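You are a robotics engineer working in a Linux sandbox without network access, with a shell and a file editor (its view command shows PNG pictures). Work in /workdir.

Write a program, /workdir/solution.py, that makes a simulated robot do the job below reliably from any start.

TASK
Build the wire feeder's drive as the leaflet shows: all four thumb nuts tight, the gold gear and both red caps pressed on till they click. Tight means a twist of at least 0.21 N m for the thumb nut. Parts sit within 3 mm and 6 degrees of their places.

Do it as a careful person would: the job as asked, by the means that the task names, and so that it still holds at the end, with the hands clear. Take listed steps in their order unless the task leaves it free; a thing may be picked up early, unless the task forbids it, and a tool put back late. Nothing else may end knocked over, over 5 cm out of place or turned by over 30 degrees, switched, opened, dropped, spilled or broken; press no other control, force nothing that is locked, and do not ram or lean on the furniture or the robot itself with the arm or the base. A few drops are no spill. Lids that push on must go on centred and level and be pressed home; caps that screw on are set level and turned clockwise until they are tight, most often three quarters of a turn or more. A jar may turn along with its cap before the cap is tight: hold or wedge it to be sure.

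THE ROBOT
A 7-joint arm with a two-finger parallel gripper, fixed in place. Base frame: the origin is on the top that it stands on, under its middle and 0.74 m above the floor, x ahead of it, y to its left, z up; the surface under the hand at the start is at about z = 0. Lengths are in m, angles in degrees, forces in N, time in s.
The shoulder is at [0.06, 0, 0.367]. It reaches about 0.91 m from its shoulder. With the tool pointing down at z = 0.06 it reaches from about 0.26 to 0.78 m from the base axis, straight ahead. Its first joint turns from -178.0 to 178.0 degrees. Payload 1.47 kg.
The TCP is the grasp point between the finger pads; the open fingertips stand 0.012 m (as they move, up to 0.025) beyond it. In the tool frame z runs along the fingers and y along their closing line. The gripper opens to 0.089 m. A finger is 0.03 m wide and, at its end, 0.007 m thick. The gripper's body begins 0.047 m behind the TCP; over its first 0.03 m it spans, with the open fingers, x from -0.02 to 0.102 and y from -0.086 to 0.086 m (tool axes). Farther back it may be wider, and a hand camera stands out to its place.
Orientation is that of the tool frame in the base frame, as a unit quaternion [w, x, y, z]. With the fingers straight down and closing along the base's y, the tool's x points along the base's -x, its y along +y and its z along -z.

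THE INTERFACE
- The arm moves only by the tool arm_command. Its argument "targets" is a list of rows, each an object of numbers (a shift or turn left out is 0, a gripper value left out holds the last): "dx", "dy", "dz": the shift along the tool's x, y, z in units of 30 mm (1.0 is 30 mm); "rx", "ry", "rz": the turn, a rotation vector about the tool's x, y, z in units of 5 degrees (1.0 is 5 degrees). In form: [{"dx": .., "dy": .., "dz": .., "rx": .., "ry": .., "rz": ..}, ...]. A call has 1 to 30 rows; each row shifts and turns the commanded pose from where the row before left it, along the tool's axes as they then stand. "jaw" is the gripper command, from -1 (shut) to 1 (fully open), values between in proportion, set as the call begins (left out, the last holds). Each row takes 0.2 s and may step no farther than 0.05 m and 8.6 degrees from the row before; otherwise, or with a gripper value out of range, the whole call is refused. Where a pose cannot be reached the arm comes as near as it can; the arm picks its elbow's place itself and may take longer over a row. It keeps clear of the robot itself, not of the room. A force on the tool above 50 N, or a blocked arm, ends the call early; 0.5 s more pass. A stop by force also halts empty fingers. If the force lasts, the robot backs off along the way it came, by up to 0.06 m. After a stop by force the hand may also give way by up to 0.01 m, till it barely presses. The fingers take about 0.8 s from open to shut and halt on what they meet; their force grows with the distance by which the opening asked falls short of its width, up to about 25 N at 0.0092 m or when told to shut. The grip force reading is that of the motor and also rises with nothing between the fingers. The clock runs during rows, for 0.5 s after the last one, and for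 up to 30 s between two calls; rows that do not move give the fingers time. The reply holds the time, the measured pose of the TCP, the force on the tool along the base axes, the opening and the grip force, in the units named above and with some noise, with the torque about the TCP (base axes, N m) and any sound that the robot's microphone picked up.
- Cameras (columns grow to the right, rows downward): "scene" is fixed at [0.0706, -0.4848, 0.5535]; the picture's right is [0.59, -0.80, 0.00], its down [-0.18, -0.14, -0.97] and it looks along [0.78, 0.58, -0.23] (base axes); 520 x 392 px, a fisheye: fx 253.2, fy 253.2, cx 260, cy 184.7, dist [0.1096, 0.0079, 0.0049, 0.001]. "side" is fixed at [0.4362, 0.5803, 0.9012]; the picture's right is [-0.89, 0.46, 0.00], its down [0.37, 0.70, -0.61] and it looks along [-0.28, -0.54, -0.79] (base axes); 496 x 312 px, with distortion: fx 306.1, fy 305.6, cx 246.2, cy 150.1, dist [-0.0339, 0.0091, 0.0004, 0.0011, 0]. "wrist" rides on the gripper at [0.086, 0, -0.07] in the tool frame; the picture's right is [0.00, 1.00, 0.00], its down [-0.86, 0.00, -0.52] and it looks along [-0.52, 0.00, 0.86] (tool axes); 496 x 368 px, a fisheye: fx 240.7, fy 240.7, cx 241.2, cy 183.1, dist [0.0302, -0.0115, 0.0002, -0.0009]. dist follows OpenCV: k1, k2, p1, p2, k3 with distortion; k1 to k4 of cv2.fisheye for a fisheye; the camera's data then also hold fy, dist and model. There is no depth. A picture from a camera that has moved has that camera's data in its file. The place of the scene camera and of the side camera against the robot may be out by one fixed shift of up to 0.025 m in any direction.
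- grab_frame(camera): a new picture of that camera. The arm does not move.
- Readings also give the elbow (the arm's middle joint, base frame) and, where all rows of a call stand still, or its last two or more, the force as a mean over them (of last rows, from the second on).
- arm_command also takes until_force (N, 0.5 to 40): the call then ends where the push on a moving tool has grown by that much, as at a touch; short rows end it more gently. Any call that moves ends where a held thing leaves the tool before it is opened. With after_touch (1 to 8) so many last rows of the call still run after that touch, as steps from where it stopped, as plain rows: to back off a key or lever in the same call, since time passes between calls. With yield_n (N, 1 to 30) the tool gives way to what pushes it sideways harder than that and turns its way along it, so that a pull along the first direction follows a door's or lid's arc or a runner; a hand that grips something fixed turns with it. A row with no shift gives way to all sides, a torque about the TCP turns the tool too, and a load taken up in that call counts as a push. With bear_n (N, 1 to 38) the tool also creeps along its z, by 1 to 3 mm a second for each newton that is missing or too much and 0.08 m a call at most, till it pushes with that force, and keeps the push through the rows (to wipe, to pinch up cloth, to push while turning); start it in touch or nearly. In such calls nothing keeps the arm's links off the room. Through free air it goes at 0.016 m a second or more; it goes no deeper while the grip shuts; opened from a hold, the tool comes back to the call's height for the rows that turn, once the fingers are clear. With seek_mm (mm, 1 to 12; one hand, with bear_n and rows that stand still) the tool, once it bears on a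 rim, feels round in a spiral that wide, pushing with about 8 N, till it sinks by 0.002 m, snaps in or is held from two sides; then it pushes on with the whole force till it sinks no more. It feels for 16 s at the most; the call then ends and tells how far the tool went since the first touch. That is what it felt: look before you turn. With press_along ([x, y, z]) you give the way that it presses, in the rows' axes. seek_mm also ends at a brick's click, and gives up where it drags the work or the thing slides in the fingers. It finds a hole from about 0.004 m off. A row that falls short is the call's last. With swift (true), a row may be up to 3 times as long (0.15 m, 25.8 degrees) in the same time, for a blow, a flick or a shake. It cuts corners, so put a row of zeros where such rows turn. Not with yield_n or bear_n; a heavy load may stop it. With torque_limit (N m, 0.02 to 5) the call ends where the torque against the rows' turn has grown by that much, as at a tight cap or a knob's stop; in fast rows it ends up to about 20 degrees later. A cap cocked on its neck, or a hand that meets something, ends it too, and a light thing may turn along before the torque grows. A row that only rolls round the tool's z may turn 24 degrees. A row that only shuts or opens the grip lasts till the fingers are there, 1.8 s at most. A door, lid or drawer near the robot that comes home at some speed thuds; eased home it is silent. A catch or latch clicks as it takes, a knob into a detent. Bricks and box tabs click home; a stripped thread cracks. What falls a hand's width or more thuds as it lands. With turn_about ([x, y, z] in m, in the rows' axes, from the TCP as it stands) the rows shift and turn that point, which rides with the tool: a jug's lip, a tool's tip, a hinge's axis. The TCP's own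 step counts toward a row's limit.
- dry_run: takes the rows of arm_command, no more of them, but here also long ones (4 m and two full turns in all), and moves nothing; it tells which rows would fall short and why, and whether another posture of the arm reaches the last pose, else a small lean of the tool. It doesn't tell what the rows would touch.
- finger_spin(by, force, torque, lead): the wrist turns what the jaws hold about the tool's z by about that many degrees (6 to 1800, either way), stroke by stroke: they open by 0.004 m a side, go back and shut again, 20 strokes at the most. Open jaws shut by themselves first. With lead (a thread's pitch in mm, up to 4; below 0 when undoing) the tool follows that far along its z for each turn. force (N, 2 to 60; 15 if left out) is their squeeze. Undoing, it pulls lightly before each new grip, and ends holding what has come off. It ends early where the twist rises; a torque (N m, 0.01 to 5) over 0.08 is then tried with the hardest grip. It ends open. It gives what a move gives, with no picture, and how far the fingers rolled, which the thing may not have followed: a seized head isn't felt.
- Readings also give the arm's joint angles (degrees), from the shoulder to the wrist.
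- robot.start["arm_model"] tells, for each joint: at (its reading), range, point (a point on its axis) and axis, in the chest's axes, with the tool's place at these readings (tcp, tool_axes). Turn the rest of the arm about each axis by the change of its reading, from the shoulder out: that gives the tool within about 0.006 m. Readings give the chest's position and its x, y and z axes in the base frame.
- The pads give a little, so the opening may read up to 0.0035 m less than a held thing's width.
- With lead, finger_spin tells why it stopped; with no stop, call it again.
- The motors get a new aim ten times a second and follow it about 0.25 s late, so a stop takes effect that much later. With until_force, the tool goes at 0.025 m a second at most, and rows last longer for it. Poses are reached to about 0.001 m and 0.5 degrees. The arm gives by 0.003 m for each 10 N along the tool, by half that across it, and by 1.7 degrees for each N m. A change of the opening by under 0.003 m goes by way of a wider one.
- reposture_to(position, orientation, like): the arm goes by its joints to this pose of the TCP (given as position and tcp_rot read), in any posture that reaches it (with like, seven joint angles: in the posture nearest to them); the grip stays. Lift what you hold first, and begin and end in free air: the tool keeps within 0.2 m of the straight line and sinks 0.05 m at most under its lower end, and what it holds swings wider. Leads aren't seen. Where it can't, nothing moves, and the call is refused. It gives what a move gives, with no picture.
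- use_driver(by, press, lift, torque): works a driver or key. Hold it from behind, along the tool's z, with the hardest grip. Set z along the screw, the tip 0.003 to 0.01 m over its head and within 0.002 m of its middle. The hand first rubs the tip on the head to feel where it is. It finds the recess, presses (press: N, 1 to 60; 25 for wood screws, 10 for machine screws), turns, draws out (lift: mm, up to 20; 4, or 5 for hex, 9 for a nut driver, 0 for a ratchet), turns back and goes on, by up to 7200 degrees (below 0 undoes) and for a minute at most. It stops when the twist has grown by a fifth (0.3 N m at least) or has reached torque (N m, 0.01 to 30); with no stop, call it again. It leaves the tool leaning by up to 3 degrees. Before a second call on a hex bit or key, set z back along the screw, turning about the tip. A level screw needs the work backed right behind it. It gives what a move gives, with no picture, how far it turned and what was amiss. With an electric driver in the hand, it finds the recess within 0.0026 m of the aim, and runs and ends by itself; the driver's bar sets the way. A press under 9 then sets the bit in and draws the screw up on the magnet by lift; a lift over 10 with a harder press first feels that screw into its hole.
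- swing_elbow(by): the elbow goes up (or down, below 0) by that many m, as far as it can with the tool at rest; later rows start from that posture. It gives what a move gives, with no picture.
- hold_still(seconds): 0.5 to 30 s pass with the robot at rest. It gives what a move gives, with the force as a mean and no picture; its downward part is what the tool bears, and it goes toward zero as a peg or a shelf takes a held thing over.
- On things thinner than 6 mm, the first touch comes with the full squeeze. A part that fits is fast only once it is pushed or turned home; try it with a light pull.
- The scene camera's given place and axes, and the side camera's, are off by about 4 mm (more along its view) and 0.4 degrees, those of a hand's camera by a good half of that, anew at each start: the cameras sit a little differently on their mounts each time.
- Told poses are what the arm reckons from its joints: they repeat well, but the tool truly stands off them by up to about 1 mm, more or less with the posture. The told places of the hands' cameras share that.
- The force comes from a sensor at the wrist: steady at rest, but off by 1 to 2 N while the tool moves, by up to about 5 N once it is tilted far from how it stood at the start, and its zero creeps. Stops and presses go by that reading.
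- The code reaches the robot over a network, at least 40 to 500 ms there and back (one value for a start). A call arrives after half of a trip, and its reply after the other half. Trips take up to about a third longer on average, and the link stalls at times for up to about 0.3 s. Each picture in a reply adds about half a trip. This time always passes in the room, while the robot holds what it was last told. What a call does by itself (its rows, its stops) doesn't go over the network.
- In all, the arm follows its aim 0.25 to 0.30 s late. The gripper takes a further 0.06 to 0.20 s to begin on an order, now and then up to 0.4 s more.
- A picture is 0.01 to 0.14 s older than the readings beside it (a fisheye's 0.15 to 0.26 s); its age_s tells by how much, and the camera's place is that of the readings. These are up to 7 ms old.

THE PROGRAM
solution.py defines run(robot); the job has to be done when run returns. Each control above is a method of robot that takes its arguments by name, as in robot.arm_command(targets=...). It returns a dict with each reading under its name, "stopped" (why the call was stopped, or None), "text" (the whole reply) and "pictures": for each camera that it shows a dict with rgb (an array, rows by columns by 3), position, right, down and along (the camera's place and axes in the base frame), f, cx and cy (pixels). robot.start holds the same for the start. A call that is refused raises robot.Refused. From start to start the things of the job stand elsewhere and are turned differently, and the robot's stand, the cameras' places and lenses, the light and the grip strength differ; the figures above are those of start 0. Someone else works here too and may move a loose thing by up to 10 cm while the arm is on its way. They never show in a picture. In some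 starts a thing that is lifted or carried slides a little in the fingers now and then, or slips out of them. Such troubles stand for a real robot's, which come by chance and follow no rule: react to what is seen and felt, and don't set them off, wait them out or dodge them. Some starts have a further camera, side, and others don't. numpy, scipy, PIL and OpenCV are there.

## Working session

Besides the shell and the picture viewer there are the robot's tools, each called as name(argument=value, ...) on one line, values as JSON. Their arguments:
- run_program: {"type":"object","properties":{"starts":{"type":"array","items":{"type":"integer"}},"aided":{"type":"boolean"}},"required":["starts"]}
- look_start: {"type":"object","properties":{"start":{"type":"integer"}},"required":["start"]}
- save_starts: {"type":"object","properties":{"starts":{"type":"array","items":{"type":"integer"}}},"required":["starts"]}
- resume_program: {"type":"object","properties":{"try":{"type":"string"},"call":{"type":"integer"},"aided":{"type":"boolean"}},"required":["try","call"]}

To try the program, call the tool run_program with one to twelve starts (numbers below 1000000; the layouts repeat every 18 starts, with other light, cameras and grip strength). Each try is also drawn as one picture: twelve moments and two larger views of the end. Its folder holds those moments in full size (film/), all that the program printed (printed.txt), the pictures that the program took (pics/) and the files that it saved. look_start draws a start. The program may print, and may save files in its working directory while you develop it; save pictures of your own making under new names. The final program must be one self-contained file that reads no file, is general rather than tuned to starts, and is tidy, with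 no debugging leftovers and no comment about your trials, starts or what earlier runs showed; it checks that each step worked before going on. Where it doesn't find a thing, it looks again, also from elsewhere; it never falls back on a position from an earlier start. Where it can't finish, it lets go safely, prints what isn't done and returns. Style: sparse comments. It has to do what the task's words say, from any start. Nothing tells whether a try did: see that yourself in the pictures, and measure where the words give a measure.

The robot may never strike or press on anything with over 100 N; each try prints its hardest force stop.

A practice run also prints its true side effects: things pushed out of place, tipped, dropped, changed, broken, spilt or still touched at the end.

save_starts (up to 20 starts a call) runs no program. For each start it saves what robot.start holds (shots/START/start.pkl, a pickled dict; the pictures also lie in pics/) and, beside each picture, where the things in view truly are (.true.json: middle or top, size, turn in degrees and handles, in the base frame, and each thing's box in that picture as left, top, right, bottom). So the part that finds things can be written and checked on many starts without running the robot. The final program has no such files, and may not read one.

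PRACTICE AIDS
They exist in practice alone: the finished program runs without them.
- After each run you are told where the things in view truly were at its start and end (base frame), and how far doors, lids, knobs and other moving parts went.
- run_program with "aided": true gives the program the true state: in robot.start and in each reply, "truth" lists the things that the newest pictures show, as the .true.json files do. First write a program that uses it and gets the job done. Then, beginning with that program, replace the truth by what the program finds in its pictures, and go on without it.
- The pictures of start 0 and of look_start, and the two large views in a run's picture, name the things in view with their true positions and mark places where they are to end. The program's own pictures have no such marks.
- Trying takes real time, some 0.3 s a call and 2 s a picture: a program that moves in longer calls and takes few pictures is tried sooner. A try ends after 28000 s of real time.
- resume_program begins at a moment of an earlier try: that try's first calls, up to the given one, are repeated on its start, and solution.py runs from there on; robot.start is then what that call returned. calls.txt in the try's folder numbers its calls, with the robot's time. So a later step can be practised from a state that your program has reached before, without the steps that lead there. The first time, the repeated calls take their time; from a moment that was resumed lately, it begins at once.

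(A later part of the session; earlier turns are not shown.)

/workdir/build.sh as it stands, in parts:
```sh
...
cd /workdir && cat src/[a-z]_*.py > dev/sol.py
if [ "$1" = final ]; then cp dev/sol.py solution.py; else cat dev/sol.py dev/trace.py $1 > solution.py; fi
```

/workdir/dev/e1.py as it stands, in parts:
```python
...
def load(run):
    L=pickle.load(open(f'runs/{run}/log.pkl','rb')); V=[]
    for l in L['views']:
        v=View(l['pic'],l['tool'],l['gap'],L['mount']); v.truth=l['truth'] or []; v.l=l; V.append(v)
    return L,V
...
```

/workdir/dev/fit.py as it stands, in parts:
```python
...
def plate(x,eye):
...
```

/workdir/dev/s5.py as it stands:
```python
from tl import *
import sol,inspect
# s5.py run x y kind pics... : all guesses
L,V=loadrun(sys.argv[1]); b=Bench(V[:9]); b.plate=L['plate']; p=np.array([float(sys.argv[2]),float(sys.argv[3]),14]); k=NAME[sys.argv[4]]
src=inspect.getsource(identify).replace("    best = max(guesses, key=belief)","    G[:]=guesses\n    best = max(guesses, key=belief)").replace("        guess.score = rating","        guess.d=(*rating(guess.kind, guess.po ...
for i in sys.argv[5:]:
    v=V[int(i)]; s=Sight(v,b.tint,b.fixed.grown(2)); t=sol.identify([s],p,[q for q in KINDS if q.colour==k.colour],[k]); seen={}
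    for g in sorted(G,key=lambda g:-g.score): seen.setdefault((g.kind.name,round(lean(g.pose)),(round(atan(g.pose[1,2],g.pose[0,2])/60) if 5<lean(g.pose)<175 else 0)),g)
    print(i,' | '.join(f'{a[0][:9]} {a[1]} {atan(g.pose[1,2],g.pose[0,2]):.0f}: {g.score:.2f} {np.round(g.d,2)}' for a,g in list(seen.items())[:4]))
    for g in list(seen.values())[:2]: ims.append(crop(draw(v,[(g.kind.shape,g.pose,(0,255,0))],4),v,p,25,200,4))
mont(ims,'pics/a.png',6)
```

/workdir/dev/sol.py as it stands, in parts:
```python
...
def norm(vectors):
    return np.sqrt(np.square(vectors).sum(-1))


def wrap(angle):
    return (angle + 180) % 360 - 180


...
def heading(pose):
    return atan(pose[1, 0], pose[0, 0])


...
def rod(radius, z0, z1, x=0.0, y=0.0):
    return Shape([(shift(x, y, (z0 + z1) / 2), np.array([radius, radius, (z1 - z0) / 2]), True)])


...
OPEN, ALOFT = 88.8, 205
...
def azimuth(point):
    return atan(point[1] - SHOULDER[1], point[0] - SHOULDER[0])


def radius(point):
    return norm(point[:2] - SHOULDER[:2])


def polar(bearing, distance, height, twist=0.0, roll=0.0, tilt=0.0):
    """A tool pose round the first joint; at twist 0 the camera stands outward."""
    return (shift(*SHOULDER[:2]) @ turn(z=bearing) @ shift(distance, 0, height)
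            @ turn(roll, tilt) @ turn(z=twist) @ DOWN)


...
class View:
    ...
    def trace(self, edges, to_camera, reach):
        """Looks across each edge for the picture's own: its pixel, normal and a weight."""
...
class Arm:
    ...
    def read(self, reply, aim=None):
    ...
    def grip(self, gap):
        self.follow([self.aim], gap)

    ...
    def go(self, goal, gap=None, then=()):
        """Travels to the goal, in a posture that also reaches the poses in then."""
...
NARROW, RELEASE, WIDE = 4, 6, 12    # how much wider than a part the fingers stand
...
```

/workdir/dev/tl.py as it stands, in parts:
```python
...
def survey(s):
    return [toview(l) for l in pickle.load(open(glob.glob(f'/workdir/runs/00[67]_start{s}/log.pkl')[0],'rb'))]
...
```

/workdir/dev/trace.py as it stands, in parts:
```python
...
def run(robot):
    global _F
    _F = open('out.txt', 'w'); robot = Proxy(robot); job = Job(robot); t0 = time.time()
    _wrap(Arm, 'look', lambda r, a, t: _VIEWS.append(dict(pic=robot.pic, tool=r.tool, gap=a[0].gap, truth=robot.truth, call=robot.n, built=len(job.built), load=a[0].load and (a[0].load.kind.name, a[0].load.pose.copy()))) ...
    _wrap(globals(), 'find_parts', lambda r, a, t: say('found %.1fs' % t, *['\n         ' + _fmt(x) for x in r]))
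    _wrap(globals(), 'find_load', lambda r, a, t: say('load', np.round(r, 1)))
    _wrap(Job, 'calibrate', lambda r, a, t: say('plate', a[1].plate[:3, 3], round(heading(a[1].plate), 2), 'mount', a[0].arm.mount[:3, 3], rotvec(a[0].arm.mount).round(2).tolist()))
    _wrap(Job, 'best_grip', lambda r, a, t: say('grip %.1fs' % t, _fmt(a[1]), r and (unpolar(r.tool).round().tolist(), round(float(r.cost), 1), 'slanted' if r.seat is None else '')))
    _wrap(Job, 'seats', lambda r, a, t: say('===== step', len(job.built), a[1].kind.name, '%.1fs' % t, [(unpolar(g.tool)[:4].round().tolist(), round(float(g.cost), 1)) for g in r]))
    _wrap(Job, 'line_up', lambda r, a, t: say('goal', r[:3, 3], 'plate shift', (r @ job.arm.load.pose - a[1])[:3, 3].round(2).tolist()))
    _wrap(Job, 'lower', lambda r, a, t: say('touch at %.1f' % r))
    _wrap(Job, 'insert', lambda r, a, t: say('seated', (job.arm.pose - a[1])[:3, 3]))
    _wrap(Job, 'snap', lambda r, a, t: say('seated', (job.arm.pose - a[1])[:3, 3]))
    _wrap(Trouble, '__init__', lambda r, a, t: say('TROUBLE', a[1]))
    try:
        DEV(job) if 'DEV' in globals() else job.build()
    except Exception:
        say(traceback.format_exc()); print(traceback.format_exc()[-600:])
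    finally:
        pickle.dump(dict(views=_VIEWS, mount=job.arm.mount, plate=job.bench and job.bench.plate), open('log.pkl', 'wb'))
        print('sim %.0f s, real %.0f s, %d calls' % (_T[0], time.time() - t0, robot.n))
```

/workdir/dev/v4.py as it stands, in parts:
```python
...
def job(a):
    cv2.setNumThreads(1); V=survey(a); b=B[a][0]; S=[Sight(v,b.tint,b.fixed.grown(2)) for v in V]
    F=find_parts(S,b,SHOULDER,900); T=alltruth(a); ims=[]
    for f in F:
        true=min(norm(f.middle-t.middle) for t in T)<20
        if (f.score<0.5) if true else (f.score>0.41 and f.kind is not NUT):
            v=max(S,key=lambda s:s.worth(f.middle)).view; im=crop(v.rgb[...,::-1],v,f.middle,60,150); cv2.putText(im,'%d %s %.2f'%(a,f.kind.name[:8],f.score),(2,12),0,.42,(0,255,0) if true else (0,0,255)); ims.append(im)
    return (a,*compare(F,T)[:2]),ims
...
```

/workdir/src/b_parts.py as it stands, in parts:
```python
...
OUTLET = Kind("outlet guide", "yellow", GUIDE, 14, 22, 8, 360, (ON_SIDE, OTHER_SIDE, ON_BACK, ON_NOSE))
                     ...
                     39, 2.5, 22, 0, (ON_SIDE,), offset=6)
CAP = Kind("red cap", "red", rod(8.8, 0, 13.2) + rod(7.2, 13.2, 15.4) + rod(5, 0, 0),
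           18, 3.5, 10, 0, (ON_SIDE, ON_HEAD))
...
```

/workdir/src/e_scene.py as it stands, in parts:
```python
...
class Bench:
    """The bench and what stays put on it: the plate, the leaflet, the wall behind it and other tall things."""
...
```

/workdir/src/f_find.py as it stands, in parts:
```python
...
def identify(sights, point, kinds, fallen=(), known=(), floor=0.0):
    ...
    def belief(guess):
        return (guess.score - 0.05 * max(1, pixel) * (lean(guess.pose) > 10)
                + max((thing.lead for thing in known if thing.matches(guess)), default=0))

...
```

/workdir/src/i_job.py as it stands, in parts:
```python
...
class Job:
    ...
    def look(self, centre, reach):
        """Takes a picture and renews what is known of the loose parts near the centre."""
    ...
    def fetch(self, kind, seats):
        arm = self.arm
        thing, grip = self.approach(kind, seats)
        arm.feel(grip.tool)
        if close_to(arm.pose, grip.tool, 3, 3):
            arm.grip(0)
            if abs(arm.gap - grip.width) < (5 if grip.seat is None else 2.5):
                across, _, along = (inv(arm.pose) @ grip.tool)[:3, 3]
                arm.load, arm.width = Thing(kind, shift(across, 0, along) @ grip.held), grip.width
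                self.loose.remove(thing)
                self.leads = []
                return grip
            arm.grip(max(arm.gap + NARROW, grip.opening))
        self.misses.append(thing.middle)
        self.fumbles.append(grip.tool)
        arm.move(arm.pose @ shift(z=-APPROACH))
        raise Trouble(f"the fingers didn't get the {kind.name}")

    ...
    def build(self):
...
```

View /workdir/pics/a.png

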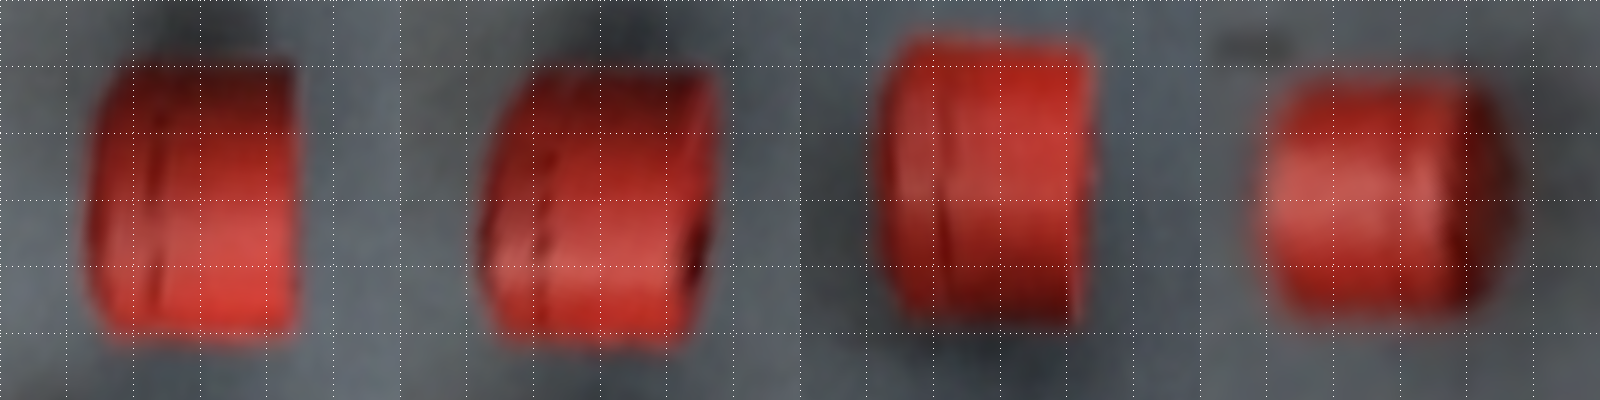

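```bash
cd /workdir && python3 - <<'E'
p='src/b_parts.py'; s=open(p).read()
s=s.replace("rod(8.8, 0, 13.2) + rod(7.2, 13.2, 15.4) + rod(5, 0, 0)","rod(8.8, 0, 10.5) + rod(8.8, 10.5, 13.2) + rod(7.4, 13.2, 15.4) + rod(5, 0, 0)")
open(p,'w').write(s)
p='src/i_job.py'; s=open(p).read()
s=s.replace('''            arm.grip(max(arm.gap + NARROW, grip.opening))
''','''            thing.lead = -0.08
            arm.grip(max(arm.gap + NARROW, grip.opening))
''')
open(p,'w').write(s)
p='dev/trace.py'; s=open(p).read()
s=s.replace('''        DEV(job) if 'DEV' in globals() else job.build()
''','''        DEV(job) if 'DEV' in globals() else job.build()
        if job.built and robot.start.get('truth') is not None:
            m = job.bench.plate[:3, 3]; job.arm.go(polar(azimuth(m), max(radius(m), 270), 190), OPEN); job.arm.look()
            T = robot.truth; E = []
            for b in job.built:
                t = min(T, key=lambda t: norm(1000 * np.array(t['centre']) - b.middle) + 99 * (t['name'] != b.kind.name.replace('red', 'roll')))
                e = norm(1000 * np.array(t['centre']) - b.middle)
                y = wrap((t['yaw'] + 180 * (b.kind is OUTLET) - heading(b.pose)) * 360 / b.kind.period) * b.kind.period / 360 if b.kind.period else 0
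                E.append(e)
                if e > 2.5 or abs(y) > 4 or t.get('tilt', 0) > 3: print('OFF', b.kind.name, (1000 * np.array(t['centre']) - b.middle), round(y), t.get('tilt'))
            print('max err %.1f' % max(E))
''')
open(p,'w').write(s)
E
./build.sh; OPENBLAS_NUM_THREADS=1 python3 dev/s5.py 023_start6 287 -502 "red cap" 62 63;  OPENBLAS_NUM_THREADS=1 python3 dev/s5.py 023_start10 545 297 "red cap" 46 47 50 51 52 53; OPENBLAS_NUM_THREADS=1 python3 dev/s5.py 023_start10 187 -385 "red cap" 44 45; cat dev/v3.py | head -20; cat dev/v4.py
```

```text
62 red cap 90 -43: 0.80 [0.81 0.58 0.87] | red cap 0 0: 0.77 [0.74 0.76 0.78] | red cap 90 139: 0.76 [0.78 0.64 0.8 ] | red cap 90 -137: 0.73 [0.75 0.55 0.78]
63 red cap 90 -41: 0.80 [0.81 0.61 0.86] | red cap 0 0: 0.76 [0.72 0.75 0.8 ] | red cap 90 139: 0.76 [0.75 0.67 0.8 ] | red cap 90 -135: 0.74 [0.74 0.55 0.8 ]
46 red cap 90 -157: 0.76 [0.75 0.63 0.81] | red cap 0 0: 0.76 [0.72 0.72 0.79] | red cap 90 23: 0.74 [0.72 0.62 0.8 ] | red cap 90 -61: 0.73 [0.7  0.57 0.81]
47 red cap 90 -72: 0.64 [0.69 0.66 0.6 ] | red cap 0 0: 0.62 [0.68 0.74 0.54] | red cap 90 123: 0.61 [0.68 0.61 0.58] | red cap 90 29: 0.60 [0.72 0.74 0.5 ]
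50 red cap 90 -159: 0.79 [0.82 0.59 0.84] | red cap 90 33: 0.78 [0.77 0.66 0.84] | red cap 0 0: 0.77 [0.75 0.73 0.79] | red cap 90 111: 0.73 [0.73 0.57 0.8 ]
51 red cap 90 23: 0.75 [0.85 0.75 0.71] | red cap 0 0: 0.75 [0.86 0.73 0.71] | red cap 90 -165: 0.73 [0.85 0.69 0.69] | red cap 90 127: 0.69 [0.68 0.57 0.74]
52 red cap 90 -152: 0.80 [0.79 0.63 0.87] | red cap 90 36: 0.78 [0.78 0.64 0.84] | red cap 0 0: 0.78 [0.77 0.72 0.82] | red cap 90 123: 0.71 [0.61 0.56 0.82]
53 red cap 90 -54: 0.78 [0.81 0.64 0.82] | red cap 90 124: 0.78 [0.87 0.58 0.81] | red cap 90 -148: 0.75 [0.84 0.7  0.73] | red cap 0 0: 0.73 [0.82 0.75 0.67]
44 red cap 0 0: 0.75 [0.66 0.71 0.81] | red cap 90 -151: 0.74 [0.66 0.64 0.82] | red cap 90 25: 0.74 [0.65 0.7  0.8 ] | red cap 180 -90: 0.68 [0.39 0.74 0.8 ]
45 red cap 0 0: 0.83 [0.88 0.79 0.82] | red cap 90 108: 0.79 [0.88 0.71 0.78] | red cap 180 -90: 0.78 [0.65 0.79 0.85] | red cap 90 -65: 0.78 [0.9  0.65 0.77]
from v2 import *
w=[0,0,.25,0,.15,.6]; ims=[]; C={}
sel=eval(sys.argv[1])
for r in R:
    if not any(r[:3]==s for s in sel): continue
    if r[0] not in C: C[r[0]]=survey(r[0]) if r[1]<0 else loadrun(r[0])[1]
    v=C[r[0]][r[1]] if r[1]>=0 else min((v for v in C[r[0]] if sample(v.unblocked(STAND),v.project(r[4][None]))[0]>0.9),key=lambda v:norm(v.eye-r[4]))
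    s=np.array([np.dot(c[3],w) for c in r[6]]); g=np.array([good(r,c) for c in r[6]])
    if s[g].max(initial=-1)-s[~g].max()>0.1 and r[2]=='roll gear': continue
    ims.append(crop(v.rgb[...,::-1],v,r[4],40,200))
    for c in (r[6][np.where(g,s,-9).argmax()],r[6][np.where(g,-9,s).argmax()]):
        ims.append(crop(draw(v,[(NAME[c[0]].shape,c[2],(0,0,255))],4),v,r[4]+0,40,200,4))
while len(ims)%6: ims.append(0*ims[0])
cv2.imwrite('/tmp/a.png',np.vstack([np.hstack(ims[i:i+6]) for i in range(0,len(ims),6)]))
from tl import *
from multiprocessing import Pool
B=pickle.load(open('dev/bench.pkl','rb'))
def job(a):
    cv2.setNumThreads(1); V=survey(a); b=B[a][0]; S=[Sight(v,b.tint,b.fixed.grown(2)) for v in V]
    F=find_parts(S,b,SHOULDER,900); T=alltruth(a); ims=[]
    for f in F:
        true=min(norm(f.middle-t.middle) for t in T)<20
        if (f.score<0.5) if true else (f.score>0.41 and f.kind is not NUT):
            v=max(S,key=lambda s:s.worth(f.middle)).view; im=crop(v.rgb[...,::-1],v,f.middle,60,150); cv2.putText(im,'%d %s %.2f'%(a,f.kind.name[:8],f.score),(2,12),0,.42,(0,255,0) if true else (0,0,255)); ims.append(im)
    return (a,*compare(F,T)[:2]),ims
ims=[]
with Pool(2) as p:
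    for o,i in p.imap(job,range(18)): ims+=i; o[2] and print(*o)
while len(ims)%8: ims.append(0*ims[0])
cv2.imwrite('/tmp/a.png',np.vstack([np.hstack(ims[i:i+8]) for i in range(0,len(ims),8)]))
```

```bash
cd /workdir && python3 - <<'E'
p='src/b_parts.py'; s=open(p).read()
s=s.replace("rod(8.8, 0, 10.5) + rod(8.8, 10.5, 13.2) + rod(7.4, 13.2, 15.4)","rod(8.8, 0, 13.2) + rod(7.2, 13.2, 15.4)")
open(p,'w').write(s)
p='src/f_find.py'; s=open(p).read()
s=s.replace("0.05 * max(1, pixel) * (lean","0.04 * pixel * (lean")
open(p,'w').write(s)
E
./build.sh; cat > dev/mkbench.py <<'E'
from tl import *
from multiprocessing import Pool
B=pickle.load(open('dev/bench.pkl','rb'))
def job(n):
    cv2.setNumThreads(1); return Bench(survey(n))
with Pool(2) as p: N=p.map(job,range(18))
pickle.dump({n:(N[n],B[n][1]) for n in range(18)},open('dev/bench.pkl','wb'))
E
export OPENBLAS_NUM_THREADS=1; timeout 200 python3 dev/mkbench.py && timeout 200 python3 dev/mock.py | grep -v slanted | cut -c1-150
```

```text
layout 0 sim 478 cpu 5 repostures 41 strokes [220, 220, 330, 360]
layout 1 sim 465 cpu 4 repostures 42 strokes [360, 330, 360, 320]
layout 2 sim 403 cpu 4 repostures 28 strokes [370, 350, 360, 330]
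layout 3 sim 471 cpu 5 repostures 43 strokes [250, 180, 340, 220]
   middle guide r=343 [394.  78.  20.] NO GRIP
layout 4 sim 497 cpu 5 repostures 51 strokes [250, 230, 290, 340]
layout 5 sim 422 cpu 13 repostures 24 strokes [370, 360, 380, 350]
layout 6 sim 377 cpu 8 repostures 13 strokes [360, 370, 360, 360]
layout 7 sim 530 cpu 5 repostures 59 strokes [350, 220, 340]
   (none known) thumb nut
layout 8 sim 444 cpu 5 repostures 36 strokes [310, 230, 240, 260]
layout 9 sim 427 cpu 4 repostures 37 strokes [270, 230, 330, 330]
layout 10 sim 442 cpu 6 repostures 33 strokes [320, 290, 300, 340]
layout 11 sim 430 cpu 5 repostures 31 strokes [300, 340, 350, 330]
layout 12 sim 343 cpu 4 repostures 16 strokes [350, 340, 380, 360]
layout 13 sim 444 cpu 6 repostures 33 strokes [280, 300, 360, 330]
layout 14 sim 404 cpu 4 repostures 29 strokes [220, 180, 210, 180]
layout 15 sim 388 cpu 7 repostures 13 strokes [360, 300, 370, 380]
layout 16 sim 473 cpu 5 repostures 45 strokes [290, 320, 350, 320]
layout 17 sim 492 cpu 7 repostures 46 strokes [360, 230, 240, 340]
```

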